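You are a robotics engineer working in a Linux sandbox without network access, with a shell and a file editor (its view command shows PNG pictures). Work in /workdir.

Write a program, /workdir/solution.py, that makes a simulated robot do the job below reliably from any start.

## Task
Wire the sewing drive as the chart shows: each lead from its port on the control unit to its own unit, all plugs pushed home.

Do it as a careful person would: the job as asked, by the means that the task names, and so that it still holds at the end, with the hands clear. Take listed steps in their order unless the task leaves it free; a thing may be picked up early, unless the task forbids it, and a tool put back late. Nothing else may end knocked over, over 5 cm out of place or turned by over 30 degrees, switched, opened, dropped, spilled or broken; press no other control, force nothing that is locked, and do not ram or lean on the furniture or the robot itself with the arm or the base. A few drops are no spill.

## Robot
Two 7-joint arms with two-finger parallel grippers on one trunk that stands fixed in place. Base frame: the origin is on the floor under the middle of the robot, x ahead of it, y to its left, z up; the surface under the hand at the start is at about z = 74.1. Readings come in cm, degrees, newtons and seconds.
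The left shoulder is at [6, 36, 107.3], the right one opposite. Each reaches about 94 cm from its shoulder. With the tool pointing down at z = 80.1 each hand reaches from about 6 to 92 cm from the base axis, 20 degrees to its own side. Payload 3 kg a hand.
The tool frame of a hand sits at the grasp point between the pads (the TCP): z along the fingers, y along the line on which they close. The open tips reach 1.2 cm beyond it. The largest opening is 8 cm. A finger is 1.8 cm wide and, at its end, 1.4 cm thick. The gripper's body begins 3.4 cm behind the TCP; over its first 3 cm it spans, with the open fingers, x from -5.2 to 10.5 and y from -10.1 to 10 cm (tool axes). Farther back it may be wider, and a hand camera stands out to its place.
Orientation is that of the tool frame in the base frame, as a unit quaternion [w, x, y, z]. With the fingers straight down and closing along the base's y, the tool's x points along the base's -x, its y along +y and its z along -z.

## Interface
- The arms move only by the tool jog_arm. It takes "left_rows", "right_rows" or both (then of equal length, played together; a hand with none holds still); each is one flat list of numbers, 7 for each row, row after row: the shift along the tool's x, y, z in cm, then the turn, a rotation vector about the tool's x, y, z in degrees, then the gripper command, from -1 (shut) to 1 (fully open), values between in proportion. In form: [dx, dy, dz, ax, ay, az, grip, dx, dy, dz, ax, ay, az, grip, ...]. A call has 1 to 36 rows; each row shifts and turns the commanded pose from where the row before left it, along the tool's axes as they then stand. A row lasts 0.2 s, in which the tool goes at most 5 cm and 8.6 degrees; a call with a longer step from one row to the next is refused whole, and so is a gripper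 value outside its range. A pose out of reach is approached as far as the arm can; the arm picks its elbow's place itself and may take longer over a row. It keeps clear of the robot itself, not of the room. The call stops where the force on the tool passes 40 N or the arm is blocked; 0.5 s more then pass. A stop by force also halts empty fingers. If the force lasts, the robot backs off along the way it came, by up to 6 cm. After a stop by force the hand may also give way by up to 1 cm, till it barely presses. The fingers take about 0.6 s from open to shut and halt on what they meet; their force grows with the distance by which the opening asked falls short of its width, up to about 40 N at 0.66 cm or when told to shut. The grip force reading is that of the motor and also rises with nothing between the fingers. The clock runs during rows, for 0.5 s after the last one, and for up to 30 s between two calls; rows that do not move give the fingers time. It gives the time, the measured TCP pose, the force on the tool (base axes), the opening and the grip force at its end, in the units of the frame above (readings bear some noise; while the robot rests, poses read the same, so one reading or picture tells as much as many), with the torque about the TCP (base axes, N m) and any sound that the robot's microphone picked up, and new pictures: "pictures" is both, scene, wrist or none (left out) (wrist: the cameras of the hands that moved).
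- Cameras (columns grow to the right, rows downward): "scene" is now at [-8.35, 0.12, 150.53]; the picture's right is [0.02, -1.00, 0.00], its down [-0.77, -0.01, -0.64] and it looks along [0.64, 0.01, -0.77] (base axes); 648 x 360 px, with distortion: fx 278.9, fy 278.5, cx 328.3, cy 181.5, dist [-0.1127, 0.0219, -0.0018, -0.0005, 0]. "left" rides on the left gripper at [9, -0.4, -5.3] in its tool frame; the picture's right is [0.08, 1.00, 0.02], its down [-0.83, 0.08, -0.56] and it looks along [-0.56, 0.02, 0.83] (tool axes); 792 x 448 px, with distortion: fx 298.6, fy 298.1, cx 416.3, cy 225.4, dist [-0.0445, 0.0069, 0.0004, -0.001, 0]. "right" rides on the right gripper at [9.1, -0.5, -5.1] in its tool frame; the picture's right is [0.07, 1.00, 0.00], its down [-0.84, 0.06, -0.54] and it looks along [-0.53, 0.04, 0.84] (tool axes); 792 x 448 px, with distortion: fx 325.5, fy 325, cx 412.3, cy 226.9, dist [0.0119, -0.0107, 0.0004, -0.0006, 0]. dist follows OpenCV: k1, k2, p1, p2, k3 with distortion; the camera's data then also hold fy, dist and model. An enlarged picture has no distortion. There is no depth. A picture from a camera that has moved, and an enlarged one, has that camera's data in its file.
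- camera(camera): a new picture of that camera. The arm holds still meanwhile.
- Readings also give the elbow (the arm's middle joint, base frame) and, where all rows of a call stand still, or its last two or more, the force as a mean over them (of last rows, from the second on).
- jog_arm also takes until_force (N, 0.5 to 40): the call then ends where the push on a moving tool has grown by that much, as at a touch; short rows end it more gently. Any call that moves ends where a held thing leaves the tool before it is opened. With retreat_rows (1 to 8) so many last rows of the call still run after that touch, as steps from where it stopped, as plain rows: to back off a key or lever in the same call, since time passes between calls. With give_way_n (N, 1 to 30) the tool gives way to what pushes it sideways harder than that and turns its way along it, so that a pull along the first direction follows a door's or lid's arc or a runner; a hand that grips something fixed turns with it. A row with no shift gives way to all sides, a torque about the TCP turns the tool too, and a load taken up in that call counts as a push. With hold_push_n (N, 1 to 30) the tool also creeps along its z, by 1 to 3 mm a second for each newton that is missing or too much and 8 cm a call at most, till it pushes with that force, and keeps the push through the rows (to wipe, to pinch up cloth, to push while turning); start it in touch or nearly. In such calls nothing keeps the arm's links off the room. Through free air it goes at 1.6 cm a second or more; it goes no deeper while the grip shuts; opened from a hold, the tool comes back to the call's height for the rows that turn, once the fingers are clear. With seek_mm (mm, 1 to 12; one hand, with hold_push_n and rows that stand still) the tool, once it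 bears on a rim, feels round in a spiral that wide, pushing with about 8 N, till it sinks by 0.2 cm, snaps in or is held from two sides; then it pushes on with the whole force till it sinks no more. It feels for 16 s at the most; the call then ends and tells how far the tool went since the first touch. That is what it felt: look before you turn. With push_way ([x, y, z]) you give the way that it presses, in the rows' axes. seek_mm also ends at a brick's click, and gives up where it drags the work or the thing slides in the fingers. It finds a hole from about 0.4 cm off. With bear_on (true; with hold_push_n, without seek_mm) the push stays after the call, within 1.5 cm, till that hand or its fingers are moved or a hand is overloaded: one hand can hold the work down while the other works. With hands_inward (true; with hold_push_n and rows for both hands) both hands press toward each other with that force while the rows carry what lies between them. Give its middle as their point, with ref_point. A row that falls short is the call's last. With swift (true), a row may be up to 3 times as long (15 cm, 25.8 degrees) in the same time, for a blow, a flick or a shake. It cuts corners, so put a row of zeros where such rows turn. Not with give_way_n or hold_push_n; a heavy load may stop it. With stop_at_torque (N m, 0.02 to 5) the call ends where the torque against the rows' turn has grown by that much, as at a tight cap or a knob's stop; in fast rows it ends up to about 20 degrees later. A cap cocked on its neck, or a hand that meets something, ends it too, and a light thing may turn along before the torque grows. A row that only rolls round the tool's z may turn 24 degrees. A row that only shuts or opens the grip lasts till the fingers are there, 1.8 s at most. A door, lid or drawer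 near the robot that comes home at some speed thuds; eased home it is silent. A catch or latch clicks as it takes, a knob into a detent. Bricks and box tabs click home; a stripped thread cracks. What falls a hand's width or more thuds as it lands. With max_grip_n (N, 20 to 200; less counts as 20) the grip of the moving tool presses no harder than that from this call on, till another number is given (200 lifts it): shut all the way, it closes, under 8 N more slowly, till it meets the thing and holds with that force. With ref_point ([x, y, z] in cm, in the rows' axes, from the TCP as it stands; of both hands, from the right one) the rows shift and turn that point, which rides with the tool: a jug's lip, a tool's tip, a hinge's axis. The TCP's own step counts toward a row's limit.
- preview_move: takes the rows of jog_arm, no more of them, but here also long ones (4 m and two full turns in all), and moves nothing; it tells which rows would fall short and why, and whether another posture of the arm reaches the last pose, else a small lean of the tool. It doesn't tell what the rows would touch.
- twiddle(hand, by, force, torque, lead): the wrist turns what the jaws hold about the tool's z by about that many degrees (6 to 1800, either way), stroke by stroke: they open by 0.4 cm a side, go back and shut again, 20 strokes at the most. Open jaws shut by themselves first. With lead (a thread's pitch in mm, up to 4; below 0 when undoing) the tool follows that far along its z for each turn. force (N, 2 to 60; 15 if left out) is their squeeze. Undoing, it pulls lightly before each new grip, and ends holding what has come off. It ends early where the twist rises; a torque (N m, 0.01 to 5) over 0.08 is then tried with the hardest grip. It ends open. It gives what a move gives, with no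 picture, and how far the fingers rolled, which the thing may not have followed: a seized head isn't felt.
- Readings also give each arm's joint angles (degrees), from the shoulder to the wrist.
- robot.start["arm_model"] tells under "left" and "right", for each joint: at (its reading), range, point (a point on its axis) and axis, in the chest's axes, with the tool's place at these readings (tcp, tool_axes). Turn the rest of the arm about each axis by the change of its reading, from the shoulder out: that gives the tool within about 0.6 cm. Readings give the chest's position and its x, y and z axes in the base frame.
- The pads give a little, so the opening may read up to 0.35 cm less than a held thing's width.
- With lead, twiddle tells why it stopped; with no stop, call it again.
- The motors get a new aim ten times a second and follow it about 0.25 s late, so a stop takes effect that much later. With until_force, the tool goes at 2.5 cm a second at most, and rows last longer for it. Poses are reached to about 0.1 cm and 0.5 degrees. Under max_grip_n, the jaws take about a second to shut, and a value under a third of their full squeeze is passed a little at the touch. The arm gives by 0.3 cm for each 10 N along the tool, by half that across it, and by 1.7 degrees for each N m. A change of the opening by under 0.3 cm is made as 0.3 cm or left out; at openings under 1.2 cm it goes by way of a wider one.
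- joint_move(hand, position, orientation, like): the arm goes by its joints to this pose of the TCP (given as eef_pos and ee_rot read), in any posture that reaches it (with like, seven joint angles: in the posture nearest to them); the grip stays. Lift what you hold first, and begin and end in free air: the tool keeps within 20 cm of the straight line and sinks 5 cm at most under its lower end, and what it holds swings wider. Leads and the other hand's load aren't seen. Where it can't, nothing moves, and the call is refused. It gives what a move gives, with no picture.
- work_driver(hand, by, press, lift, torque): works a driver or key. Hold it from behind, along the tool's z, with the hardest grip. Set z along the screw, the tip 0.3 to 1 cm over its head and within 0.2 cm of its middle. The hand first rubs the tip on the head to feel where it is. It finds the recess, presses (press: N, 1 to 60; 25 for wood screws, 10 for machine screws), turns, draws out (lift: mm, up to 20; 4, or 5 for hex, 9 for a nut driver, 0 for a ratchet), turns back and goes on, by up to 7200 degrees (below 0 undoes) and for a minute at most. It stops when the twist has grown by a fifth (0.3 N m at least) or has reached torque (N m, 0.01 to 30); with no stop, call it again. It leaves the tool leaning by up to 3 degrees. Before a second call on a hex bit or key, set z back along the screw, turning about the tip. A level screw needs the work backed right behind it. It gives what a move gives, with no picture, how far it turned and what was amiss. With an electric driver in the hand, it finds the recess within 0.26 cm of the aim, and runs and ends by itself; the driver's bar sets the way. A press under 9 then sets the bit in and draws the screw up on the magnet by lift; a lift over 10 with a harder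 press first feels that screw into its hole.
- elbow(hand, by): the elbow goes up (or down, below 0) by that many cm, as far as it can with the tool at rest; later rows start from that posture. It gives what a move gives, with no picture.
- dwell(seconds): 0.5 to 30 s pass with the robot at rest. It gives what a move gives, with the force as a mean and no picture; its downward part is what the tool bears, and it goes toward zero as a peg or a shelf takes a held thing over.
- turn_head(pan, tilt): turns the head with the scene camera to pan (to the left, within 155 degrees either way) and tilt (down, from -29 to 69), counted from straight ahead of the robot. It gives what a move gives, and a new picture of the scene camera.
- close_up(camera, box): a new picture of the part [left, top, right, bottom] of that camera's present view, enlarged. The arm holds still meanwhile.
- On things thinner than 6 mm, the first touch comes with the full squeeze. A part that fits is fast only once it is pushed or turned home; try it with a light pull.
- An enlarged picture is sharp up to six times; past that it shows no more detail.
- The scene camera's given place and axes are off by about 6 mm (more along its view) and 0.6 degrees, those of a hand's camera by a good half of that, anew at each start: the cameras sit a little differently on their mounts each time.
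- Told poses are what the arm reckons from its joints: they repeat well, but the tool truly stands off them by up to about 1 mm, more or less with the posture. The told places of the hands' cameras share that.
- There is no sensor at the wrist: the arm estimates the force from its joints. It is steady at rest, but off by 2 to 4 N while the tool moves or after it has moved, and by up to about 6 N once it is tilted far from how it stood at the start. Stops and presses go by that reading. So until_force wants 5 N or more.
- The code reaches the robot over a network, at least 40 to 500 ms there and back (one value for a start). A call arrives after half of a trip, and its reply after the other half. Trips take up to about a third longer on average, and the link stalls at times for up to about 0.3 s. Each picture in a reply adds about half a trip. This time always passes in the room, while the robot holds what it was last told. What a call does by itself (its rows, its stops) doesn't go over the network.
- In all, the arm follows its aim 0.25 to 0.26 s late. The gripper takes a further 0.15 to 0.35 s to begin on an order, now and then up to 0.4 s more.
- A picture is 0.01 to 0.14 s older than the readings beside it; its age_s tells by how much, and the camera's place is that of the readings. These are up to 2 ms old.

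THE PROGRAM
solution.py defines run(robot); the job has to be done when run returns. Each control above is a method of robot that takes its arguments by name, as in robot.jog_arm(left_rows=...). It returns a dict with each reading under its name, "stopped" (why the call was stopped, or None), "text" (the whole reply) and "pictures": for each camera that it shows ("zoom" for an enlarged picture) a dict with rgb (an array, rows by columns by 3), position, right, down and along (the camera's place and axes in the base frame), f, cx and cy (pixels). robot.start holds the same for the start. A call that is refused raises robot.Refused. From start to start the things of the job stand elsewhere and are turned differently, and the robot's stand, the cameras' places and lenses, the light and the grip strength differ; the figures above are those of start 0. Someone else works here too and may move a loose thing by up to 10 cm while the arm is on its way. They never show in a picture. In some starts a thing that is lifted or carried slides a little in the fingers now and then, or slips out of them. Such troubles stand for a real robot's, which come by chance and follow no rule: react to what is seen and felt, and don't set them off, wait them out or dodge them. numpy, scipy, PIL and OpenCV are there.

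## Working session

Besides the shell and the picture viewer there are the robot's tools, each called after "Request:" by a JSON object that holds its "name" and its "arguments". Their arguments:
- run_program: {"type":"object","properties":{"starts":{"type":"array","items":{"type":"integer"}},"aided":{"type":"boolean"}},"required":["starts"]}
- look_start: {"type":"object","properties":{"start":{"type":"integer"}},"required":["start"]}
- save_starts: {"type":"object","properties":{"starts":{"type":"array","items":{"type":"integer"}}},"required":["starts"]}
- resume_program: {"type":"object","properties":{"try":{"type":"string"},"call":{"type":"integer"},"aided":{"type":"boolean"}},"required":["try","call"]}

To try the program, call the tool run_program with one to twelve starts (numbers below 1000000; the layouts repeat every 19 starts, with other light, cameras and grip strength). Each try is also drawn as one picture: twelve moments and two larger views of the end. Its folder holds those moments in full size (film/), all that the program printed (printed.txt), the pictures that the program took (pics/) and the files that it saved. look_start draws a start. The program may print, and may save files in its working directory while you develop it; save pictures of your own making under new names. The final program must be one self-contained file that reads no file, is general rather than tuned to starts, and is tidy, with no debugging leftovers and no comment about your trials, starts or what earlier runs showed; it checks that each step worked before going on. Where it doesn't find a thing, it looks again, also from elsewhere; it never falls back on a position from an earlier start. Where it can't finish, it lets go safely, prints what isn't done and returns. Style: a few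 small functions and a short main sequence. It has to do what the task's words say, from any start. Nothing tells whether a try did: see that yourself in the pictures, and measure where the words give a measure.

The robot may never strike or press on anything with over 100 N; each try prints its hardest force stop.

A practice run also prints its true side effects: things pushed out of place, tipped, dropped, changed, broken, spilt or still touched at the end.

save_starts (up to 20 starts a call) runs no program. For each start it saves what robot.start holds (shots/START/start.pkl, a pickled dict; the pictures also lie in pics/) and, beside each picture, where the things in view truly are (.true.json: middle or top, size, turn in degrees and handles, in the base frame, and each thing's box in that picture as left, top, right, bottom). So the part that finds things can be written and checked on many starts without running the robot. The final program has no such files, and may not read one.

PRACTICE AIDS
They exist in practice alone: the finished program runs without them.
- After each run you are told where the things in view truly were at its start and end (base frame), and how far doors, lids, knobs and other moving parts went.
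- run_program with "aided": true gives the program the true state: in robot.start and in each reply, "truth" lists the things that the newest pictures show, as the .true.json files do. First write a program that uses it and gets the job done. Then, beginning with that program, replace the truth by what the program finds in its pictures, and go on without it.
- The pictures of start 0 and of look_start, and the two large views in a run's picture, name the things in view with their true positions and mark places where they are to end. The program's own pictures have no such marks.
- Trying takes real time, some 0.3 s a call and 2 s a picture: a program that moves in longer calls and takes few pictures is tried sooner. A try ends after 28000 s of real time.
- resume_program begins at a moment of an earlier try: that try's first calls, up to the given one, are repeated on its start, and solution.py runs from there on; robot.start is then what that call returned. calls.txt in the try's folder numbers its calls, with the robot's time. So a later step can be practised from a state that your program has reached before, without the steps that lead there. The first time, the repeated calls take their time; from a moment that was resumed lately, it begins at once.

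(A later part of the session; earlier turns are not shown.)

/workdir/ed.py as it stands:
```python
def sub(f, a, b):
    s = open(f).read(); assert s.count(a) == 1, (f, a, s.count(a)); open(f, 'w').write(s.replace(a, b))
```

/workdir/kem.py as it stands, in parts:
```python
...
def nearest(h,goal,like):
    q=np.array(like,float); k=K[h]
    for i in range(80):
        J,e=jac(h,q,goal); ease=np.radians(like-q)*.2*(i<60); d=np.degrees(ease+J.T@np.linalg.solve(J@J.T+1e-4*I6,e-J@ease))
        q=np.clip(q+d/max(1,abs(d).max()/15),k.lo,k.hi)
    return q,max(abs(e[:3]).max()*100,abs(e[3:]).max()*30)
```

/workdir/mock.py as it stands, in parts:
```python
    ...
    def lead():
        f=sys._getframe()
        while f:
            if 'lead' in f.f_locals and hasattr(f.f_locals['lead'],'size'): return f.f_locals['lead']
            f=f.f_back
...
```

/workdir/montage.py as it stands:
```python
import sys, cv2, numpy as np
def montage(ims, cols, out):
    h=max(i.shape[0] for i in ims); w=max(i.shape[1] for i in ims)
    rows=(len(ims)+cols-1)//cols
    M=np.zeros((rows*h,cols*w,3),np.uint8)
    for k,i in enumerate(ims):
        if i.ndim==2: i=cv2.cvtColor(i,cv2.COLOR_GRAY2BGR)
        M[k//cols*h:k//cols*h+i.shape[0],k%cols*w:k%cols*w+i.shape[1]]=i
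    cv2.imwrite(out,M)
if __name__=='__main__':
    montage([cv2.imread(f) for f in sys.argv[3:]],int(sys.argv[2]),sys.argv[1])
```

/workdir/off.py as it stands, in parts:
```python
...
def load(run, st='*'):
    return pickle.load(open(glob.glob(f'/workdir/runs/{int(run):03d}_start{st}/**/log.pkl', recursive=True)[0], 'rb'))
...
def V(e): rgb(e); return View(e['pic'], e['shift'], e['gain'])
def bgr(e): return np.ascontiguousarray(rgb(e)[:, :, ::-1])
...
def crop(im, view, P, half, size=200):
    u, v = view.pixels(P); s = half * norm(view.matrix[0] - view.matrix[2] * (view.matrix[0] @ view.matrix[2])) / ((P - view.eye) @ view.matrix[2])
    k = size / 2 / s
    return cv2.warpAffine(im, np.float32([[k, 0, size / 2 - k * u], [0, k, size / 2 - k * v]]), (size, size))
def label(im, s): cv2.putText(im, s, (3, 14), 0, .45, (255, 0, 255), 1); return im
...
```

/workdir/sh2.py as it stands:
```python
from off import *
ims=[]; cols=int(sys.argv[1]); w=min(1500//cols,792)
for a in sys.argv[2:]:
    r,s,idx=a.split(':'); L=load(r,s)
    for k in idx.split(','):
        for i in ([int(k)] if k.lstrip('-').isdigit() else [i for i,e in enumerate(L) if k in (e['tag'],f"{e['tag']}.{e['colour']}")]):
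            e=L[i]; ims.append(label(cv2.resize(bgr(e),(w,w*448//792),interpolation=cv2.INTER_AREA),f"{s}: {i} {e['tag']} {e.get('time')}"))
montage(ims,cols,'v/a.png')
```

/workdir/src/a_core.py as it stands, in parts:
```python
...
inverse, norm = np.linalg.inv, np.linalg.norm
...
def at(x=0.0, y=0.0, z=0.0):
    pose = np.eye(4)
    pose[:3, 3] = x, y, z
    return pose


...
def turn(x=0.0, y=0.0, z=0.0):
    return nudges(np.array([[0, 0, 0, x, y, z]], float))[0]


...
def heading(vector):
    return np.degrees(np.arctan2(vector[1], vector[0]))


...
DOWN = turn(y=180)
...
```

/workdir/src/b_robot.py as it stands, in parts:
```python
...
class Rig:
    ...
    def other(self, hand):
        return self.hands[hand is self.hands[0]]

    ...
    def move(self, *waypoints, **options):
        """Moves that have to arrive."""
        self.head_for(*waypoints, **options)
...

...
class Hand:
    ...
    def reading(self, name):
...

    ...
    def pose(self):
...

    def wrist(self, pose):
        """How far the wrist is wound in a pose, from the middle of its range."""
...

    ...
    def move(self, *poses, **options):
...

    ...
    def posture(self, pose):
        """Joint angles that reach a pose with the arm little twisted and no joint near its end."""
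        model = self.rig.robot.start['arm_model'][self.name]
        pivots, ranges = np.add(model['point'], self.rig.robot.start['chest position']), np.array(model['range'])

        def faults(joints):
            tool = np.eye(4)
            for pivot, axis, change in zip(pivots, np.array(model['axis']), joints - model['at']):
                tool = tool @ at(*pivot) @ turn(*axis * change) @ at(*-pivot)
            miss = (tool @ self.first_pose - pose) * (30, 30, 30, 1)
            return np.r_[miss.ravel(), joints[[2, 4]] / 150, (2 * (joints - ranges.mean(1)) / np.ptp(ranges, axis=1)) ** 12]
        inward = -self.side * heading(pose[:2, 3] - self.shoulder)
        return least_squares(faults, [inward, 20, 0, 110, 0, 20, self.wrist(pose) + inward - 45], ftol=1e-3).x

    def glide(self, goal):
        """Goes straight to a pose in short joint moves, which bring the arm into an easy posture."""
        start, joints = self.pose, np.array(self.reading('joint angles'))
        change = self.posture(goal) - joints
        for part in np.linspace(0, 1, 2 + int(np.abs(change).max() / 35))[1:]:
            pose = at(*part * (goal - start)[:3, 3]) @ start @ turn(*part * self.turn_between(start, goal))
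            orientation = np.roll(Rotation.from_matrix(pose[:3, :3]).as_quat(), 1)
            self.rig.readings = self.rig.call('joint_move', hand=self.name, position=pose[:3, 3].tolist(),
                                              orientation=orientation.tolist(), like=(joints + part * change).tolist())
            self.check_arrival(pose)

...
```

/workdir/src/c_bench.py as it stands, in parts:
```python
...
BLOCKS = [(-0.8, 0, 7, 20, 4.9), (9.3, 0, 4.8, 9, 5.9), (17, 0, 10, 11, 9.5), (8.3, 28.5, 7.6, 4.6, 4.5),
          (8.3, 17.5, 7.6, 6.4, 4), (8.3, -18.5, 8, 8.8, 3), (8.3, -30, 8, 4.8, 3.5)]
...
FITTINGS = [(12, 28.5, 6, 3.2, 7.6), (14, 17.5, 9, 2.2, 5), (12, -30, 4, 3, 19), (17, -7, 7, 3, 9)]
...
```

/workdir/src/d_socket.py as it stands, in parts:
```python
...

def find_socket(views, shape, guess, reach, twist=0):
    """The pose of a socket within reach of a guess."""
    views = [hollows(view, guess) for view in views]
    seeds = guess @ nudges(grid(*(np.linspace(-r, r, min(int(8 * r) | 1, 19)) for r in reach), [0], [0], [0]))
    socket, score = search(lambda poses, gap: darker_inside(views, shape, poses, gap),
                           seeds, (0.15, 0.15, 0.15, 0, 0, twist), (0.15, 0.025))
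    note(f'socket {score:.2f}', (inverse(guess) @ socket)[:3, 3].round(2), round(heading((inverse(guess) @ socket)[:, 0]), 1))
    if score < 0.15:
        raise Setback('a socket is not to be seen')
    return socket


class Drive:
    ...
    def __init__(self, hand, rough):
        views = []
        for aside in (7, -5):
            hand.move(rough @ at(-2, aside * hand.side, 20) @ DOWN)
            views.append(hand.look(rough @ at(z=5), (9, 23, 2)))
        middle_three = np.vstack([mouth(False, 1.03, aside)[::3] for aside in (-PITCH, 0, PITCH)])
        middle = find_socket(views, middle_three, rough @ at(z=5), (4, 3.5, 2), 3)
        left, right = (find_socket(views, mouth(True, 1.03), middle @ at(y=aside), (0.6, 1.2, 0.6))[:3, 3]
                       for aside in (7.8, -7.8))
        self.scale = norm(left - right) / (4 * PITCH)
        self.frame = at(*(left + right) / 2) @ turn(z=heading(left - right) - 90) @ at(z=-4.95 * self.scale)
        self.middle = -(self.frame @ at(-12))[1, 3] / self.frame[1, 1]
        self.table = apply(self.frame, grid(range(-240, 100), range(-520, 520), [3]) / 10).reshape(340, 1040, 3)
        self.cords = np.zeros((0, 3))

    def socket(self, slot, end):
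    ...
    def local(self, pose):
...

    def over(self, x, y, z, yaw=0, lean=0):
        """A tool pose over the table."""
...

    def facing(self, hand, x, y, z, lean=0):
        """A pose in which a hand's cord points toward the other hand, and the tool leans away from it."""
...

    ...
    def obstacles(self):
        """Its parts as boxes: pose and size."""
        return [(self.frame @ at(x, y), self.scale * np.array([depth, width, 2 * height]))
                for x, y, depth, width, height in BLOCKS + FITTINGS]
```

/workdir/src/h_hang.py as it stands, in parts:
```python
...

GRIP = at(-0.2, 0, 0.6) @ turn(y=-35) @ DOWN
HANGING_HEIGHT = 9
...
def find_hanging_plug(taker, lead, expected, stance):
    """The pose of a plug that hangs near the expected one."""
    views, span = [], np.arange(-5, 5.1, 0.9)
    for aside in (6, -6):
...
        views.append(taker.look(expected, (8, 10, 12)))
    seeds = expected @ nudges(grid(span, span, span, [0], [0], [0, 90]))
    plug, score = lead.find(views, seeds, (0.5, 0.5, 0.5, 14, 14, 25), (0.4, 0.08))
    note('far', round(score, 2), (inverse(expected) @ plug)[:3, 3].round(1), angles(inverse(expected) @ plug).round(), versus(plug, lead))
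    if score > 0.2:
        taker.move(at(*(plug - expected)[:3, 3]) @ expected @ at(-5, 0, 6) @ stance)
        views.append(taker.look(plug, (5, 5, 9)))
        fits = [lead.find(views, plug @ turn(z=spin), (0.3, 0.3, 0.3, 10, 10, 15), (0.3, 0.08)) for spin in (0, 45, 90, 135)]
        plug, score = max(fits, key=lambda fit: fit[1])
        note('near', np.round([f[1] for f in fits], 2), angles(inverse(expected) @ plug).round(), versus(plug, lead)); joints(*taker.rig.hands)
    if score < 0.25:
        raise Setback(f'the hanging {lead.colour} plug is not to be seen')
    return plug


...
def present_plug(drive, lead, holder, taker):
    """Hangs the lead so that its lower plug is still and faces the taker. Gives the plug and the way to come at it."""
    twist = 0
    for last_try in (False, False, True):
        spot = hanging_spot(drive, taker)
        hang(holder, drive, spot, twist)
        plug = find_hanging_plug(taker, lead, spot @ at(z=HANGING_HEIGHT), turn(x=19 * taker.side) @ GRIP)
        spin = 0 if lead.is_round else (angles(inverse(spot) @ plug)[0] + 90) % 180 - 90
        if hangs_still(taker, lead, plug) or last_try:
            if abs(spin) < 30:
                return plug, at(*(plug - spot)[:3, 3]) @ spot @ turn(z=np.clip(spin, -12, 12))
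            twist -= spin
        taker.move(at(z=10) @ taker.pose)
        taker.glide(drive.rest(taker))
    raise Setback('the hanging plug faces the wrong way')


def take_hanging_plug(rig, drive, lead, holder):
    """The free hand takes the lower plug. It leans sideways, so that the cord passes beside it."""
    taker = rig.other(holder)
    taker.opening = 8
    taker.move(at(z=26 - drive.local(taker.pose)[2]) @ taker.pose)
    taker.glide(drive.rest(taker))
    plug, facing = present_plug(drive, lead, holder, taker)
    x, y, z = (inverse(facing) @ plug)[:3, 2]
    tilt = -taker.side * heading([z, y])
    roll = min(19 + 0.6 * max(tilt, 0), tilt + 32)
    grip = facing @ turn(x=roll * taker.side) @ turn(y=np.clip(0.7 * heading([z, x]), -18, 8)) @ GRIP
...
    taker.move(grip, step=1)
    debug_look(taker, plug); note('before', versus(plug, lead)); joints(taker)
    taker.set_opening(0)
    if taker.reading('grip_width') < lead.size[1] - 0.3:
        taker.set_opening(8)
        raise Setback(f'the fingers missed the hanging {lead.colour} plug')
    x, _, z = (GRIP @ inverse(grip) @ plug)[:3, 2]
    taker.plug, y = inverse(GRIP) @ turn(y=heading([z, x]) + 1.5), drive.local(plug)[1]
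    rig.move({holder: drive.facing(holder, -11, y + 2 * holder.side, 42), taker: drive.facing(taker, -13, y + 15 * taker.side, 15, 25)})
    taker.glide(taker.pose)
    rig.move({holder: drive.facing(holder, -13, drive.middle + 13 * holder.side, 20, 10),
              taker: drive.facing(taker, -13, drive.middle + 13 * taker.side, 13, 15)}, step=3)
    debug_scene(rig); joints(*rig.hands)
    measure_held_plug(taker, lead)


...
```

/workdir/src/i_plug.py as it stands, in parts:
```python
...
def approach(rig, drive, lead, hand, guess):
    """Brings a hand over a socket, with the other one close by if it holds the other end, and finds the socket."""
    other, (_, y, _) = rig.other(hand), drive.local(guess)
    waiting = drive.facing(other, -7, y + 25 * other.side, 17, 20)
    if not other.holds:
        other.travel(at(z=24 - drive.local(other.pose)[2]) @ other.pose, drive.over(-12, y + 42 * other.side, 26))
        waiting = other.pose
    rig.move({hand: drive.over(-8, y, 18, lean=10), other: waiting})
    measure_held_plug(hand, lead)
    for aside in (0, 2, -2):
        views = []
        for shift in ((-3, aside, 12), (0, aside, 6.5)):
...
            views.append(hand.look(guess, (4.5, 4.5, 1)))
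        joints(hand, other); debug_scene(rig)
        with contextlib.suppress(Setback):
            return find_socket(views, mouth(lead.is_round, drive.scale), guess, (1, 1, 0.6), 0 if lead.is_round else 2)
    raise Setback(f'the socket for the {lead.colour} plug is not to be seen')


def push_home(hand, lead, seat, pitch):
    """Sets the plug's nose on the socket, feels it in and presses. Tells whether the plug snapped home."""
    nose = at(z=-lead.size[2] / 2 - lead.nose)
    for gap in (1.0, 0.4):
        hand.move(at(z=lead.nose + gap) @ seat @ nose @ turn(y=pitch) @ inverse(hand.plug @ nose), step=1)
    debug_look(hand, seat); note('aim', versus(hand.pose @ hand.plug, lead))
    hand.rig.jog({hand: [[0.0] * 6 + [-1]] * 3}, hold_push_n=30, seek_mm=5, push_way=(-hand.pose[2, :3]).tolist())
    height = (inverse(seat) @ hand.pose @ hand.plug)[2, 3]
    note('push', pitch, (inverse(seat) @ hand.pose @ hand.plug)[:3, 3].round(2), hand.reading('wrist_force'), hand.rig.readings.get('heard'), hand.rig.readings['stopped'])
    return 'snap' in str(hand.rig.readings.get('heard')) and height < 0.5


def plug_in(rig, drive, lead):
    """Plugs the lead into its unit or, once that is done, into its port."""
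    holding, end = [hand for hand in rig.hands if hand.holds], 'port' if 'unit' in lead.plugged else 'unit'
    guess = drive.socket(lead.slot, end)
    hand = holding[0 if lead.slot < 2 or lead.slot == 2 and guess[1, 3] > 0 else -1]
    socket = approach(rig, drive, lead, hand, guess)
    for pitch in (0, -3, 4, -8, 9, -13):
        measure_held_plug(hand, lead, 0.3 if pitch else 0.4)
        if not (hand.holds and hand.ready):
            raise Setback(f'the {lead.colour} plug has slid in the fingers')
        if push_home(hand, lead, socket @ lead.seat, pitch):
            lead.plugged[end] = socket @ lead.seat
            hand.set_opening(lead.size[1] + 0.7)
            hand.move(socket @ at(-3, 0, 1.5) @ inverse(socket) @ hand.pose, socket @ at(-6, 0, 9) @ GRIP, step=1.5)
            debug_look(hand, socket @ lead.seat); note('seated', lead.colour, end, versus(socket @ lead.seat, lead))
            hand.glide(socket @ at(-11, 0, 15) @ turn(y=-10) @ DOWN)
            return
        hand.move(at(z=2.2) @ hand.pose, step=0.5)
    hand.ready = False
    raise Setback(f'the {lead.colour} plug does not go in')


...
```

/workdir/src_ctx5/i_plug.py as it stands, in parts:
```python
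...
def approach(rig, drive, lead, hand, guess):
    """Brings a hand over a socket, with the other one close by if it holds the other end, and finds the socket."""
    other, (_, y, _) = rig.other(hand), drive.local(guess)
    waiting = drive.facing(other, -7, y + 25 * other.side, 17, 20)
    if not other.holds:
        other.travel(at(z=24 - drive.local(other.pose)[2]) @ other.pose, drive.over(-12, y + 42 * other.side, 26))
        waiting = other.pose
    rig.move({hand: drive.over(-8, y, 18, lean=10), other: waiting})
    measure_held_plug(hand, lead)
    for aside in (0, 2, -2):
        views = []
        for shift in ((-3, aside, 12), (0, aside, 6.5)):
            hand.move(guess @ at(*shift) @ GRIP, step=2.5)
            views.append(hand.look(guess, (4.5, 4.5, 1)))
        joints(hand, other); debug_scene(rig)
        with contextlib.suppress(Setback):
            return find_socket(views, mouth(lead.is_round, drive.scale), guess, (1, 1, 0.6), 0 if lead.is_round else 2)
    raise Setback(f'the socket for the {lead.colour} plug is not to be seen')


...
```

```bash
cd /workdir && python3 - <<'E'
from ed import sub
sub('src/b_robot.py','''        return least_squares(faults, [inward, 20, 0, 110, 0, 20, self.wrist(pose) + inward - 45], ftol=1e-3).x
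''','''        seeds = [[inward, 20, 0, 110, twist, 20, self.wrist(pose) + inward - 45 - twist] for twist in (0, 130)]
        return min((least_squares(faults, seed, ftol=1e-3) for seed in seeds), key=lambda fit: fit.cost).x
''')
sub('src/b_robot.py',"(2 * (joints - ranges.mean(1))","(2.1 * (joints - ranges.mean(1))")
sub('src/b_robot.py','''    def glide(self, goal):
        """Goes straight to a pose in short joint moves, which bring the arm into an easy posture."""
        start, joints = self.pose, np.array(self.reading('joint angles'))
        change = self.posture(goal) - joints''','''    def glide(self, place, offset=(0, 0, 0)):
        """Goes straight to an offset from a pose, in short joint moves that give the arm an easy posture for that pose."""
        start, goal, joints = self.pose, at(*offset) @ place, np.array(self.reading('joint angles'))
        change = self.posture(place) - joints''')
sub('src/h_hang.py',"-18, 8)","-14, 8)")
sub('src/h_hang.py','''    for aside in (6, -6):
        taker.glide(expected @ at(-7, aside * taker.side, 14) @ stance)''','''    for aside, go in ((6, taker.glide), (-6, taker.move)):
        go(expected @ at(-7, aside * taker.side, 14) @ stance)''')
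sub('src/h_hang.py',"    taker.glide(at(*-4 * facing[:3, 0]) @ grip)","    taker.glide(grip, -4 * facing[:3, 0])")
sub('src/i_plug.py',"            hand.glide(guess @ at(*shift) @ GRIP)","            hand.move(guess @ at(*shift) @ GRIP, step=2.5)")
sub('src/i_plug.py',"    for aside in (0, 2, -2):","    hand.glide(guess @ lead.seat @ GRIP, (-3, 0, 11))\n    for aside in (0, 2, -2):")
sub('src/i_plug.py',"other, (_, y, _) = rig.other(hand), drive.local(guess)","other, (x, y, _) = rig.other(hand), drive.local(guess)")
sub('src/i_plug.py',"drive.over(-8, y, 18, lean=10)","drive.over(x / 2 - 7, y, 18, lean=5)")
E
(python3 kmock.py 150 > /tmp/a.txt &  python3 kmock.py 150 150 > /tmp/b.txt; wait); cat /tmp/a.txt; grep -v "^ " /tmp/b.txt
```

```text
stuck 31 of 150
24 approach+9<plug_in+5 noway (11, 49, -5, 0, 'right') ('left', [3, -3, 10, 156, -22, 8, 32]) x: [49, 49, 49, 49, 49, 52]
3 hang+10<present_plug+5 7 (57, 49, -6, 3, 'left') ('left', [66, -20, -18, 105, -6, 94, 119]) x: [49, 49, 49]
1 approach+9<plug_in+5 noik (34, 49, 5, 0, 'left') ('left', [65, 0, -46, 155, 82, -10, -62]) x: [49]
1 take_hanging_plug+11 noik (39, 70, -4, 2, 'left') ('left', [55, 52, -7, 108, -1, -33, -25]) x: [70]
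1 approach+7<plug_in+5 4 (72, 70, -19, 4, 'right') ('left', [49, 68, -2, 35, -1, 71, 33]) x: [70]
1 plug_in+15 noway (126, 52, 7, 0, 'left') ('left', [106, 40, -84, 157, 109, 23, -66]) x: [52]
    clear_hands+3 538 [ 1  5 11 28]
     300 [ 1  5 10 29]
    dev find_hanging_plug+4<present_plug+6 870 [-4 -3 -3 -2]
    dev present_plug+13<take_hanging_plug+6 161 [-3 -2 -2 -1]
    take_hanging_plug+12 293 [ 3  6  8 16]
    set_down+13 147 [ 0  0 13 26]
    set_opening+2<set_down+15 147 [ 2  3 15 26]
    dev approach+9<plug_in+5 613 [-18  -9  -3  -1]
    sink approach+9<plug_in+5 613 [-15  -8  -2   0]
    dev plug_in+15 469 [-17  -3  -1   0]
stuck 23 of 150
18 approach+9<plug_in+5 noway (155, 49, 4, 1, 'right') ('left', [-46, -14, 73, 158, 24, 12, 6]) x: [49, 49, 49, 49, 52, 52]
2 plug_in+15 noway (196, 52, -7, 4, 'left') ('right', [97, 27, -82, 153, 108, 15, -79]) x: [52, 52]
1 approach+7<plug_in+5 4 (215, 70, -18, 4, 'right') ('left', [48, 68, -2, 32, -2, 74, 36]) x: [70]
1 push_home+4<plug_in+10 4 (240, 70, -19, 3, 'left') ('left', [46, 84, -9, 19, -3, 61, 40]) x: [70]
1 take_hanging_plug+11 noik (258, 61, 6, 1, 'right') ('left', [61, 51, -8, 108, -2, -33, -28]) x: [61]
```

```bash
cd /workdir && cat > t_k.py <<'E'
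from kem import *
import time,glob
G={}; exec(''.join(open(f).read() for f in sorted(glob.glob('/workdir/src/[a-y]_*.py'))),G); globals().update({k:G[k] for k in('at','turn','Drive','inverse','GRIP','DOWN','Rig','heading')})
for d in (44,46,48,50,52,55,58):
    print(d,[nearest('right',at(6+d,-36,79.3)@turn(y=-l)@DOWN,np.array([0,30,0,140,0,-20,0.]))[0][5].round() for l in(20,25,28,30,35)])
E
python3 t_k.py | sed 's/np.float64//g'; python3 sh2.py 3 26:17:d_take_hanging_plug.red,d_take_hanging_plug.yellow,d_plug_in.white
```

```text
44 [(-18.0), (-27.0), (-32.0), (-33.0), (-33.0)]
46 [(-16.0), (-24.0), (-30.0), (-33.0), (-33.0)]
48 [(-14.0), (-22.0), (-27.0), (-31.0), (-33.0)]
50 [(-11.0), (-20.0), (-25.0), (-28.0), (-33.0)]
52 [(-9.0), (-18.0), (-22.0), (-26.0), (-33.0)]
55 [(-6.0), (-14.0), (-19.0), (-22.0), (-30.0)]
58 [(-3.0), (-11.0), (-16.0), (-19.0), (-27.0)]
```

```bash
cd /workdir && cat > t_arch.py <<'E'
from off import *
import re
ims=[]
for a in sys.argv[2:]:
    r,s,idx=a.split(':'); L=load(r,s); S=[e for e in L if e['tag']=='s_run']
    l=[l for l in open(f'runs/{int(r):03d}_start{s}/notes.txt') if "['" in l][0]; P=np.array(re.findall(r'\[(.*?)\]',l)[1].split(),float)+(3,0,5)
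    for i in idx.split(','):
        e=S[int(i)]; ims.append(label(crop(bgr(e),V(e),P,36,740)[230:500],f"{s} {e['time']}"))
montage(ims,int(sys.argv[1]),'v/a.png')
E
python3 t_arch.py 2 26:9:1,2 26:3:2,4 26:8:2 26:0:6 26:5:5 26:17:5
```

```text
(no output)
```

View /workdir/v/a.png

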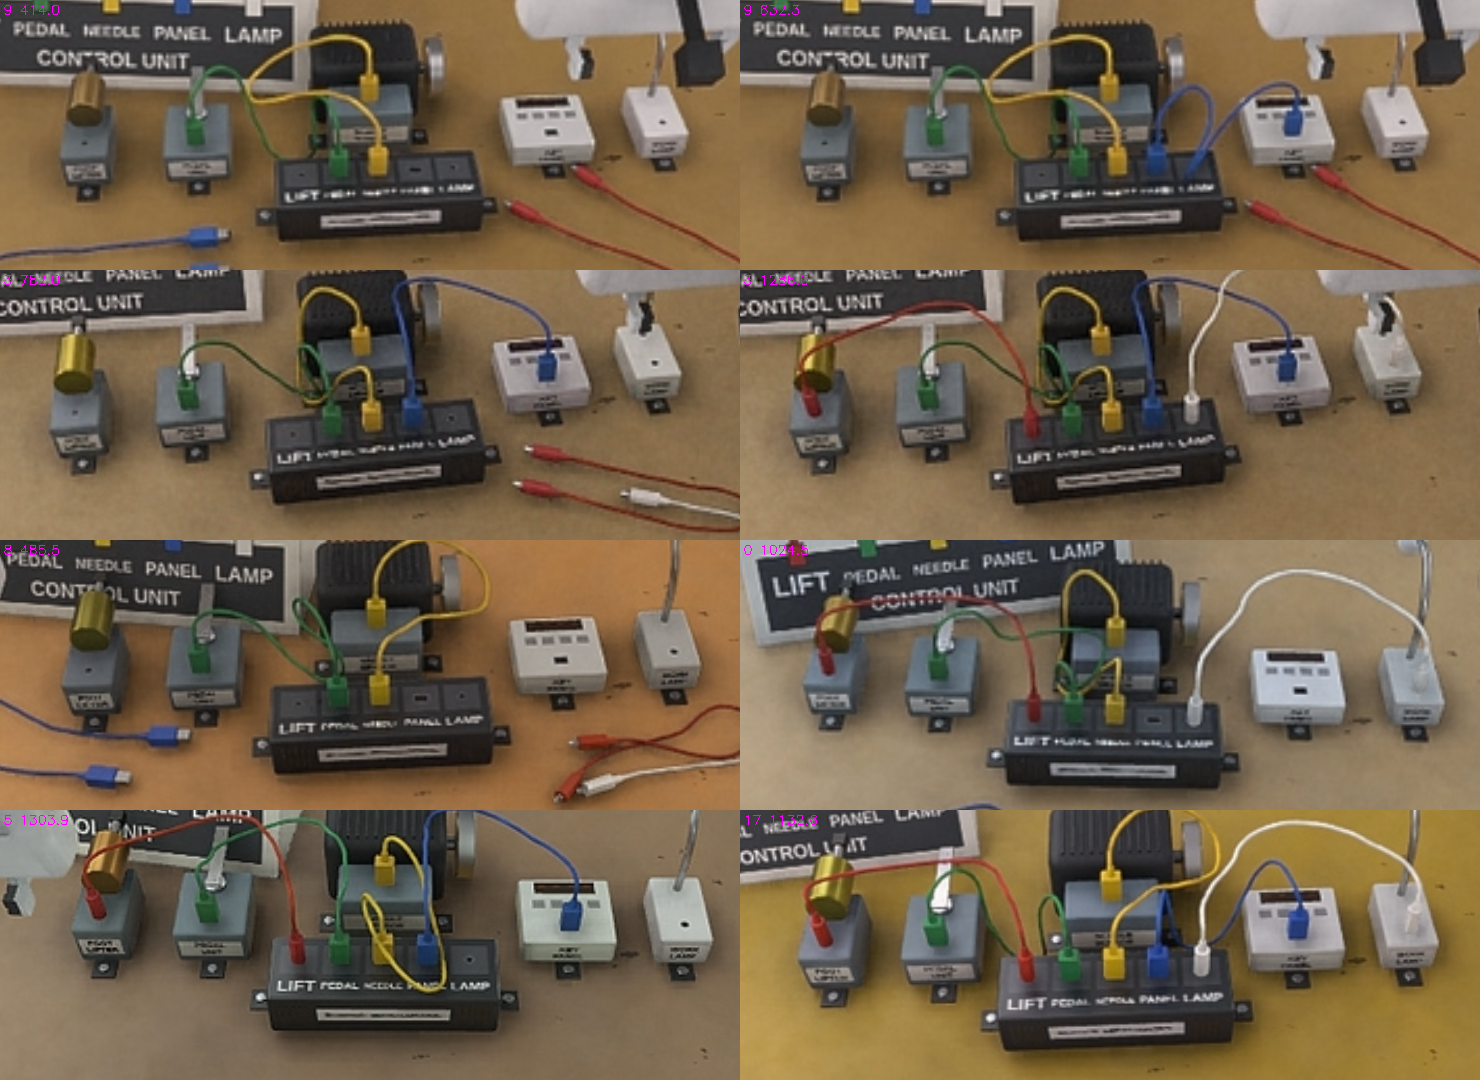

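```bash
cd /workdir && f(){ awk -v a=$2 -v b=$3 '$1>=a && $1<=b' runs/026_start$1/notes.txt | grep -vE "survey|joints|swing|before" | sed -E 's/; the commanded.*//; s/stopped in row 3 //; s/ +/ /g' | cut -c1-130; }; f 0 227 385; echo; f 4 560 590; echo; f 5 911 967; echo; f 17 754 806; echo; f 8 219 246; grep -h " down " runs/026*/notes.txt | awk '{printf "%s ", $3}'
```

```text
 227.7 LEAD blue
 227.7 choice [59.17 12.76 74.68] 0.46 cost 0.2 2.9 -0.8 #55 true [-0.21 0.08 -0.63] tilt 99/90 yaw -49
 227.7 choice [59.05 15.01 74.68] 0.44 cost 0.13 2.9 -0.8 #55 true [-0.37 -0.01 -0.16] tilt 94/90 yaw -89
 246.8 choice [58.44 11.39 74.65] 0.31 cost 0.36 2.9 0.7 #57 true [-0.36 0.13 0.97] tilt 87/90 yaw -58
 246.8 choice [58.92 14.85 74.71] 0.39 cost 0.0 2.9 0.0 #57 true [-0.14 0.3 -0.31] tilt 88/90 yaw -2
 252.6 down 0.02 2.943572577025761 [-0. -0. -1.]
 258.3 picked 2.05
 259.8 SETBACK the grip on the blue plug failed [] 
 274.8 LEAD blue
 274.8 choice [58.81 12.77 74.68] 0.46 cost 0.2 2.9 -0.8 #64 true [-0.23 0.09 -0.52] tilt 98/90 yaw 90
 274.8 choice [58.74 15.06 74.68] 0.46 cost 0.21 2.9 -0.6 #64 true [-0.17 -0.45 -0.13] tilt 86/92 yaw -81
 293.9 choice [58.18 11.5 74.65] 0.3 cost 0.42 2.9 0.7 #66 true [-0.36 0.08 0.95] tilt 85/90 yaw 81
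 293.9 choice [58.57 14.84 74.7 ] 0.39 cost 0.0 2.9 0.0 #66 true [ 0.12 -0.42 -0.42] tilt 88/92 yaw -47
 299.6 down 0.09 2.943572577025761 [-0. -0. -1.]
 305.4 picked 2.05
 307.0 SETBACK the grip on the blue plug failed [] 
 321.7 LEAD blue
 321.7 choice [58.53 12.82 74.68] 0.45 cost 0.21 2.9 0.5 #73 true [-0.26 0.02 -0.48] tilt 98/91 yaw 87
 321.7 choice [57.98 11.33 74.75] 0.35 cost 0.26 2.9 -0.1 #73 true [-0.1 0.15 -1.16] tilt 100/91 yaw 78
 341.1 choice [57.86 11.38 74.76] 0.35 cost 0.4 2.9 0.1 #75 true [-0.1 -0.25 1.15] tilt 81/91 yaw 82
 341.1 choice [57.86 11.37 74.68] 0.36 cost 0.38 2.9 -0.1 #75 true [-0.27 0.21 -1.15] tilt 93/91 yaw 83
 346.8 down 0.22 2.943572577025761 [-0. -0. -1.]
 348.3 picked 1.33
 382.8 far 0.02 [-5. -5. -5.] [0. 0. 0.] #78 true [14.91 5.88 44.69] tilt 0/85 yaw 32
 382.8 SETBACK the hanging blue plug is not to be seen ['take_hanging_plug:776', 'present_plug:760'] 

 561.7 LEAD green
 561.7 choice [41.21 -9.32 73.72] 0.55 cost 0.15 3.0 0.7 #119 true [-0.14 -0.26 -0.59] tilt 83/90 yaw 3
 575.9 choice [41.02 -9.69 73.63] 0.48 cost 0.35 3.0 0.6 #121 true [-0.18 -0.07 -0.22] tilt 88/90 yaw -0
 580.3 down 1.21 3.0394722627679682 [ 0. 0. -1.]
 580.3 SETBACK the fingers met something on their way down [] 
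 580.3 real 1052 cpu 60

 911.5 LEAD blue
 911.5 choice [44.55 21.94 74.88] 0.61 cost 0.48 3.1 -0.6 #187 true [-0.04 -0.04 -0.04] tilt 98/90 yaw 8
 911.5 choice [47.75 24.47 74.87] 0.6 cost 0.15 3.1 0.6 #187 true [-0.04 -0.03 -0.07] tilt 91/90 yaw -0
 926.1 choice [44.38 22.11 74.89] 0.52 cost 0.42 3.1 -0.7 #189 true [-0.04 -0.21 -0.22] tilt 88/90 yaw 1
 926.1 choice [47.61 24.61 74.89] 0.51 cost 0.1 3.1 0.0 #189 true [-0.03 -0.19 -0.21] tilt 87/90 yaw -0
 930.8 down 2.72 3.0751135841943933 [-0. -0. -1.]
 930.8 SETBACK the fingers met something on their way down [] 
 945.5 LEAD blue
 945.5 choice [44.57 21.96 74.88] 0.61 cost 0.76 3.1 -0.5 #196 true [-0.03 -0.02 -0.06] tilt 92/90 yaw 1
 945.5 choice [47.77 24.48 74.87] 0.59 cost 0.15 3.1 0.6 #196 true [-0.04 -0.01 -0.08] tilt 87/90 yaw -5
 959.1 choice [44.44 22.1 74.89] 0.5 cost 0.57 3.1 -0.7 #198 true [-0.02 -0.16 -0.21] tilt 88/90 yaw 0
 959.1 choice [47.65 24.59 74.89] 0.5 cost 0.1 3.1 0.0 #198 true [-0.02 -0.15 -0.19] tilt 87/90 yaw 0
 964.6 down 0.11 3.0751135841943933 [-0. -0. -1.]
 965.9 picked 1.82

 754.2 LEAD red
 754.2 choice [ 43.47 -19.85 75.07] 0.55 cost 0.0 2.6 0.0 #171 true [-0.18 -0.23 -0.01] tilt 89/90 yaw 1
 754.2 choice [ 48.67 -16.01 75.06] 0.53 cost 0.0 2.6 0.1 #171 true [-0.21 -0.13 0.25] tilt 81/90 yaw 6
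 767.4 choice [ 43.47 -19.85 75.07] 0.0 cost 0.0 2.6 0.0 #173 true [-0.18 -0.23 -0.01] tilt 89/90 yaw 1
 767.4 choice [ 48.57 -16. 75.13] 0.59 cost 0.06 2.6 0.0 #173 true [-0.17 0.03 0.21] tilt 89/90 yaw -1
 772.1 down 2.1 2.621483631675806 [ 0. 0. -1.]
 772.1 SETBACK the fingers met something on their way down [] 
 786.2 LEAD red
 786.2 choice [ 43.43 -19.89 75.06] 0.54 cost 0.0 2.6 -0.0 #180 true [-0.23 -0.14 -0.05] tilt 92/90 yaw -0
 786.2 choice [ 48.6 -16.03 75.06] 0.53 cost 0.0 2.6 0.1 #180 true [-0.17 -0.14 0.22] tilt 81/90 yaw 8
 799.1 choice [ 43.33 -19.71 75.07] 0.6 cost 0.0 2.6 -0.0 #182 true [-0.25 0.01 0.16] tilt 91/90 yaw 0
 799.1 choice [ 48.6 -16.03 75.06] 0.0 cost 0.0 2.6 0.1 #182 true [-0.17 -0.14 0.22] tilt 81/90 yaw 8
 804.6 down 0.07 2.621483631675806 [-0. 0. -1.]
 805.9 picked 1.35

 219.6 LEAD red
 219.6 choice [ 54.7 -15.49 73.87] 0.5 cost 0.47 2.5 0.5 #49 true [ 0.09 0.04 -0.06] tilt 98/90 yaw -3
 219.6 choice [ 57.7 -22.85 73.87] 0.48 cost 0.0 2.5 -0.0 #49 true [ 0.15 0.48 -2.37] tilt 91/89 yaw 2
 237.5 choice [ 54.7 -15.49 73.87] 0.0 cost 0.47 2.5 0.5 #51 true [ 0.09 0.04 -0.06] tilt 98/90 yaw -3
 237.5 choice [ 58.04 -23.03 73.87] 0.27 cost 0.0 2.5 0.1 #51 true [-0.17 0.34 -2.52] tilt 85/89 yaw -3
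 242.9 down 0.04 2.530590348064324 [-0. 0. -1.]
 244.4 picked 0.55
 245.7 SETBACK the grip on the red plug failed [] 
0.11 0.02 0.09 0.22 0.06 0.11 0.19 0.03 0.1 0.03 0.03 0.05 0.07 2.1 the 0.07 0.36 0.1 0.07 0.13 0.09 0.02 0.07 0.09 1.21 the 0.07 0.1 0.03 2.72 the 0.11 0.04 0.04 0.09 0.04 0.12 0.13 0.04 0.15 0.05 0.04 0.06 
```

```bash
cd /workdir && python3 sh2.py 3 26:0:5,7,57,76,79,-1 26:4:122 26:8:51,52; awk '$1>=789 && $1<=925' runs/026_start3/notes.txt | grep -vE "survey|joints|swing|choice" | cut -c1-140
```

```text
 789.6 LEAD white
 813.1 down 0.09 2.50614780659447 [ 0.  0. -1.]
 815.5 picked 1.23
 855.6 far 0.67 [-0.2 -1.2  0.8] [77. -1. -0.] #148 true [-0.05 -0.07  0.04] tilt 1/2 yaw -64
 859.5 near [0.63 0.63 0.63 0.63] [56. -2. -1.] #149 true [-0.01 -0.11  0.01] tilt 2/2 yaw -43
 868.7 before #153 true [-0.01 -0.11  0.01] tilt 2/2 yaw -43
 875.8 held 0.47 1.26 [-0.   -0.02 -0.09] [-0.  1.  1.] #155 true [0.21 0.   0.05] tilt 21/19 yaw 16
 919.7 far 0.22 [-0.1 -0.1  1.9] [109. -55.  15.] #158 true [ 0.04  0.81 -1.57] tilt 57/14 yaw 68
 922.7 near [0.23 0.23 0.23 0.23] [127. -53.  32.] #159 true [ 0.22  0.81 -1.39] tilt 60/14 yaw 51
 922.7 SETBACK the hanging white plug is not to be seen ['take_hanging_plug:776', 'present_plug:760'] 
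```

View /workdir/v/a.png

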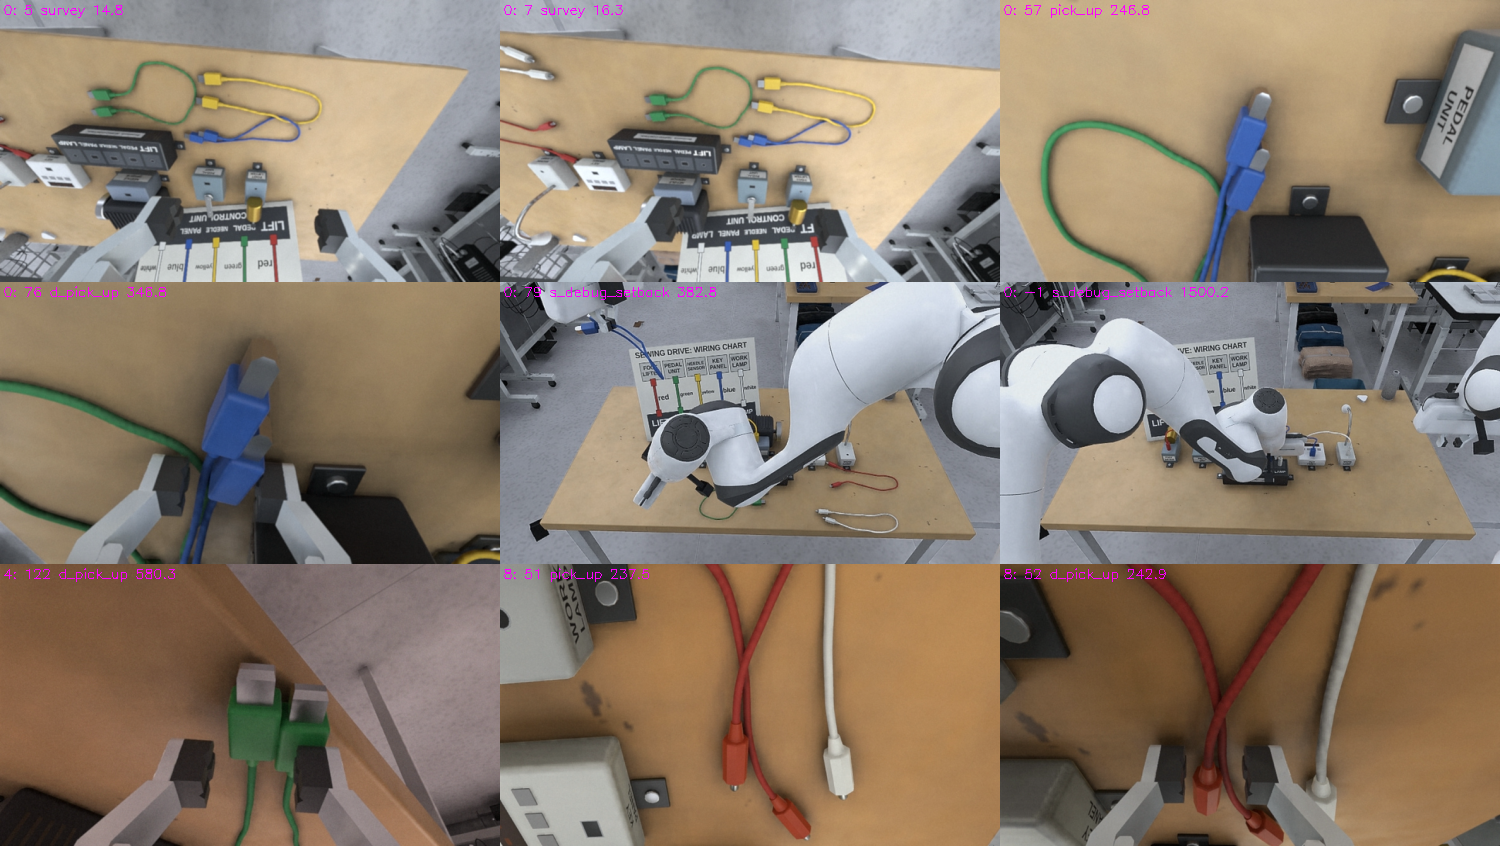

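```bash
cd /workdir && python3 - <<'E'
from ed import sub
sub('src/b_robot.py','''        seeds = [[inward, 20, 0, 110, twist, 20, self.wrist(pose) + inward - 45 - twist] for twist in (0, 130)]
        return min((least_squares(faults, seed, ftol=1e-3) for seed in seeds), key=lambda fit: fit.cost).x
''','''        return least_squares(faults, [inward, 20, 0, 110, 0, 20, self.wrist(pose) + inward - 45], ftol=1e-3).x
''')
sub('src/b_robot.py',"(2.1 * (joints - ranges.mean(1))","(2 * (joints - ranges.mean(1))")
sub('src/b_robot.py',"joints[[2, 4]] / 150","joints[2] / 110, joints[4] / 150")
sub('src/b_robot.py','''    def glide(self, place, offset=(0, 0, 0)):
        """Goes straight to an offset from a pose, in short joint moves that give the arm an easy posture for that pose."""
        start, goal, joints = self.pose, at(*offset) @ place, np.array(self.reading('joint angles'))
        change = self.posture(place) - joints''','''    def glide(self, goal):
        """Goes straight to a pose in short joint moves, which bring the arm into an easy posture."""
        start, joints = self.pose, np.array(self.reading('joint angles'))
        change = self.posture(goal) - joints''')
sub('src/h_hang.py',"turn(y=-35)","turn(y=-28)")
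sub('src/h_hang.py',"np.clip(0.7 * heading([z, x]), -14, 8)","np.clip(heading([z, x]), -20, -3)")
sub('src/h_hang.py',"turn(x=19 * taker.side) @ GRIP","turn(x=19 * taker.side) @ turn(y=-7) @ GRIP")
sub('src/h_hang.py',"    taker.glide(grip, -4 * facing[:3, 0])","    taker.glide(at(*-4 * facing[:3, 0]) @ grip)")
sub('src/i_plug.py',"    hand.glide(guess @ lead.seat @ GRIP, (-3, 0, 11))\n","    hand.glide(guess @ at(-2, 0, 12) @ GRIP)\n")
sub('src/i_plug.py',"((-3, aside, 12), (0, aside, 6.5))","((-2, aside, 12), (-1, aside, 6))")
E
(python3 kmock.py 150 > /tmp/a.txt &  python3 kmock.py 150 150 > /tmp/b.txt; wait); cat /tmp/a.txt; grep -v "^ " /tmp/b.txt
```

```text
stuck 10 of 150
3 set_opening+2<plug_in+12 7 (48, 49, -2, 1, 'right') ('left', [24, 25, -7, 131, -100, 7, 119]) x: [49, 52, 52]
1 push_home+4<plug_in+10 6 (14, 49, -9, 4, 'right') ('right', [1, 23, -3, 160, 4, -33, 2]) x: [49]
1 set_down+13 7 (49, 49, -2, 1, 'right') ('right', [5, 14, 26, 159, -35, 10, 119]) x: [49]
1 approach+7<plug_in+5 4 (72, 70, -19, 4, 'right') ('left', [50, 68, -5, 35, 2, 71, 32]) x: [70]
1  4 (94, 49, 3, 1, 'left') ('left', [39, -25, -5, 174, -4, 30, -61]) x: [49]
1 approach+13<plug_in+5 7 (97, 49, -7, 3, 'right') ('right', [-2, 16, 7, 139, -114, 7, 119]) x: [49]
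1 plug_in+13 7 (142, 49, -16, 0, 'left') ('right', [38, 18, -7, 138, -89, 13, 119]) x: [49]
1 push_home+4<plug_in+10 7 (148, 49, -4, 3, 'right') ('right', [3, 21, 6, 133, -115, 6, 119]) x: [49]
    clear_hands+3 580 [ 1  4  9 26]
     299 [-9  4  9 29]
    dev find_hanging_plug+4<present_plug+6 817 [-4 -3 -3 -2]
    dev present_plug+13<take_hanging_plug+6 144 [-4 -3 -2 -2]
    set_down+13 149 [-9  0  8 25]
    set_opening+2<set_down+15 148 [ 2  2 11 26]
    push_home+4<plug_in+10 574 [-9  6 16 37]
    set_opening+2<plug_in+12 286 [-9  3 14 36]
    plug_in+13 283 [-9  4 12 32]
    approach+5<plug_in+5 142 [ 2  4 10 31]
    nearer_hand+2<is_home+2 560 [ 4  5  9 27]
    is_home+4 280 [ 4  4  8 27]
stuck 9 of 150
4 push_home+4<plug_in+10 7 (154, 52, -1, 2, 'right') ('left', [65, 31, -31, 124, -85, 5, 119]) x: [49, 49, 52, 56]
1 set_opening+2<plug_in+12 7 (155, 49, 4, 1, 'right') ('left', [-6, 26, 16, 132, -115, 11, 119]) x: [49]
1  4 (200, 49, 0, 3, 'left') ('left', [34, -41, -15, 174, -14, 46, -81]) x: [49]
1 approach+7<plug_in+5 4 (215, 70, -18, 4, 'right') ('left', [49, 68, -4, 32, 1, 74, 36]) x: [70]
1 push_home+4<plug_in+10 2 (240, 70, -19, 3, 'left') ('left', [46, 75, -6, 35, -5, 57, 40]) x: [70]
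1 plug_in+13 7 (264, 49, -6, 1, 'left') ('left', [37, 26, -16, 128, -100, 3, 119]) x: [49]
```

```bash
cd /workdir && python3 - <<'E'
from ed import sub
sub('src/b_robot.py',"joints[2] / 110, joints[4] / 150","joints[[2, 4]] / 150")
sub('src/i_plug.py',"    hand.glide(guess @ at(-2, 0, 12) @ GRIP)\n","")
sub('src/i_plug.py',"            hand.move(guess @ at(*shift) @ GRIP, step=2.5)","            hand.glide(guess @ at(*shift) @ GRIP)")
sub('src/i_plug.py',"drive.over(x / 2 - 7, y, 18, lean=5)","drive.over(x / 2 - 7, y, 18, lean=14 - x)")
sub('src/i_plug.py','''    """Sets the plug's nose on the socket, feels it in and presses. Tells whether the plug snapped home."""
    nose = at(z=-lead.size[2] / 2 - lead.nose)
    for gap in (1.0, 0.4):
        hand.move(at(z=lead.nose + gap) @ seat @ nose @ turn(y=pitch) @ inverse(hand.plug @ nose), step=1)
''','''    """Sets the plug's nose on the socket, feels it in and presses. Tells whether it went in, and whether it snapped home."""
    for gap in (1.0, 0.4):
        hand.move(at(z=lead.nose + gap) @ seat @ turn(y=pitch) @ inverse(hand.plug), step=1)
''')
sub('src/i_plug.py',"    return 'snap' in str(hand.rig.readings.get('heard')) and height < 0.5","    return height < 0.55, height < 0.55 and 'snap' in str(hand.rig.readings.get('heard'))")
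sub('src/i_plug.py','''    socket = approach(rig, drive, lead, hand, guess)
    for pitch in (0, -3, 4, -8, 9, -13):''','''    if lead.is_round:
        guess = guess @ turn(z=-hand.side * np.clip(3 * (norm(guess[:2, 3] - hand.shoulder) - 82), 0, 25))
    socket, entered = approach(rig, drive, lead, hand, guess), True
    for pitch in (0, 4, -4, 7, -7):''')
sub('src/i_plug.py',"        if push_home(hand, lead, socket @ lead.seat, pitch):","        entered, home = push_home(hand, lead, socket @ lead.seat, pitch if entered else 2 * pitch)\n        if home:")
sub('src/i_plug.py',"guess, (1, 1, 0.6), 0 if lead.is_round else 2)","guess, (0.8, 0.8, 0.5), 0.5, 0 if lead.is_round else 2)")
sub('src/d_socket.py',"def find_socket(views, shape, guess, reach, twist=0):","def find_socket(views, shape, guess, reach, sure, twist=0):")
sub('src/d_socket.py',"    if score < 0.15:","    if score < sure:")
sub('src/d_socket.py',"(4, 3.5, 2), 3)","(4, 3.5, 2), 0.15, 3)")
sub('src/d_socket.py',"(0.6, 1.2, 0.6))","(0.6, 1.2, 0.6), 0.15)")
# plugged plugs are obstacles
sub('src/d_socket.py','''        self.cords = np.zeros((0, 3))
''','''        self.cords, self.leads = np.zeros((0, 3)), []
''')
sub('src/d_socket.py','''        """Its parts as boxes: pose and size."""
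        return [(self.frame @ at(x, y), self.scale * np.array([depth, width, 2 * height]))
                for x, y, depth, width, height in BLOCKS + FITTINGS]''','''        """Its parts and the plugs that stand in them, as boxes: pose and size."""
        parts = [(self.frame @ at(x, y), self.scale * np.array([depth, width, 2 * height]))
                 for x, y, depth, width, height in BLOCKS + FITTINGS]
        return parts + [(seat, (2, 2, 8)) for lead in self.leads for seat in lead.plugged.values()]''')
sub('src/h_hang.py',"    if taker.reading('grip_width') < lead.size[1] - 0.3:","    if not -0.3 < taker.reading('grip_width') - lead.size[1] < 0.15:")
E
grep -h " held " runs/026*/notes.txt | awk '{print $4}' | sort -n | uniq -c | awk '{printf "%s:%s ", $2,$1}'; echo; cat t_x.py t_sv.py
```

```text
[:20 [-0.:1 [-0.01:3 [-0.03:2 [-0.04:1 [-0.05:3 [-0.06:3 [-0.07:3 [-0.08:2 [-0.09:2 [-0.1:3 [-0.11:2 [-0.12:2 [-0.13:1 [-0.14:3 [-0.15:2 [-0.16:2 [-0.17:1 [-0.19:1 [-0.23:1 [-0.24:1 [-0.25:1 [-0.26:2 [-0.46:1 [-0.68:1 [-0.74:1 [0.04:2 [0.13:1 [0.41:1 in:2 1.18:5 1.19:2 1.2:1 1.22:1 1.23:19 1.25:2 1.26:6 1.28:2 1.29:5 1.3:1 1.31:3 1.33:7 1.36:4 1.38:2 1.4:2 1.41:3 1.44:4 1.47:9 1.65:8 1.66:2 1.68:16 1.69:5 1.71:1 1.74:10 1.75:25 1.76:2 1.81:18 1.84:7 1.85:2 1.89:36 1.92:19 2.19:1 2.21:3 
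from off import *
SL={'yellow':2,'green':1,'blue':3,'red':0,'white':4}; F=pickle.load(open('frames.pkl','rb')); ims=[]
for run,st in [(25,s) for s in (0,3,4,9,11,13,14,17)]+[(0,s) for s in range(19)]:
    L=[e for e in load(run,st) if e['tag']=='survey'][:4] if run else survey_log(st)[10:14]; B,k=F[st][:2]
    T=apply(B, grid(range(-240, 100), range(-520, 520), [3]) / 10).reshape(340, 1040, 3)
    fl=[np.nan_to_num(V(e).colours(T)) for e in L]; bare=[np.float32(cv2.medianBlur(np.uint8(r.clip(0, 255)), 61)) for r in fl]
    M={c:[*map(Lead(c,SL[c],k).trace,fl,bare)] for c in SL}; G={c:[*map(gaps_in,M[c])] for c in SL}
    print(run,st,*[f'{a[0]}<{b[0]}:{n}' for a in M for b in M for n in [sum(int((g*m).sum()) for g,m in zip(G[a],M[b]))] if n],end=' | ')
# offline dry run of survey / uppermost / choose_plug on the stored sweeps
from off import *
SL={'yellow':2,'green':1,'blue':3,'red':0,'white':4}
F=pickle.load(open('frames.pkl','rb'))
def versus(*a): return ''
for st in map(int,sys.argv[1:]):
    L=survey_log(st); B,k=F[st][:2]; D=Drive.__new__(Drive); D.frame,D.scale=B,k
    D.table = apply(B, grid(range(-240, 100), range(-520, 520), [3]) / 10).reshape(340, 1040, 3)
    rig=Rig.__new__(Rig); rig.move=lambda *a:None; rig.hands=[]
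    for h,s in((0,1),(1,-1)):
        H=Hand.__new__(Hand); H.side=s; H.shoulder=np.array([6,36*s]); H.look=lambda *a,q=[V(L[12+h]),V(L[10+h])]:q.pop(); rig.hands.append(H)
    leads=[Lead(c,SL[c],k) for c in SL]; t0=time.time()
    survey(rig,D,leads,0); D.cords=np.zeros((0,3)); t1=time.time(); out=[]; rest=list(leads)
    while rest:
        ld=uppermost(rest); N=[]
        sys.modules["off"].note=lambda *a: N.append(a)
        try: ch=choose_plug(rig.hands,D,ld,rest)[1]
        except Setback: ch=None
        T=[t for t in L[0]['start_truth'] if t['name']==ld.colour+' plug']
        out.append(ld.colour[0]+' '+' '.join(('*' if P is ch else '')+f"{s:.2f}/{n[4]:.1f}"+('s' if n[5]<1.7 else '')+('' if T and min(norm(P[:3,3]-t['centre']) for t in T)<.7 else 'FALSE') for (P,s),n in zip(ld.lying,N))); rest.remove(ld)
    print(st,' | '.join(out),f'{t1-t0:.0f}s {time.time()-t1:.0f}s')
```

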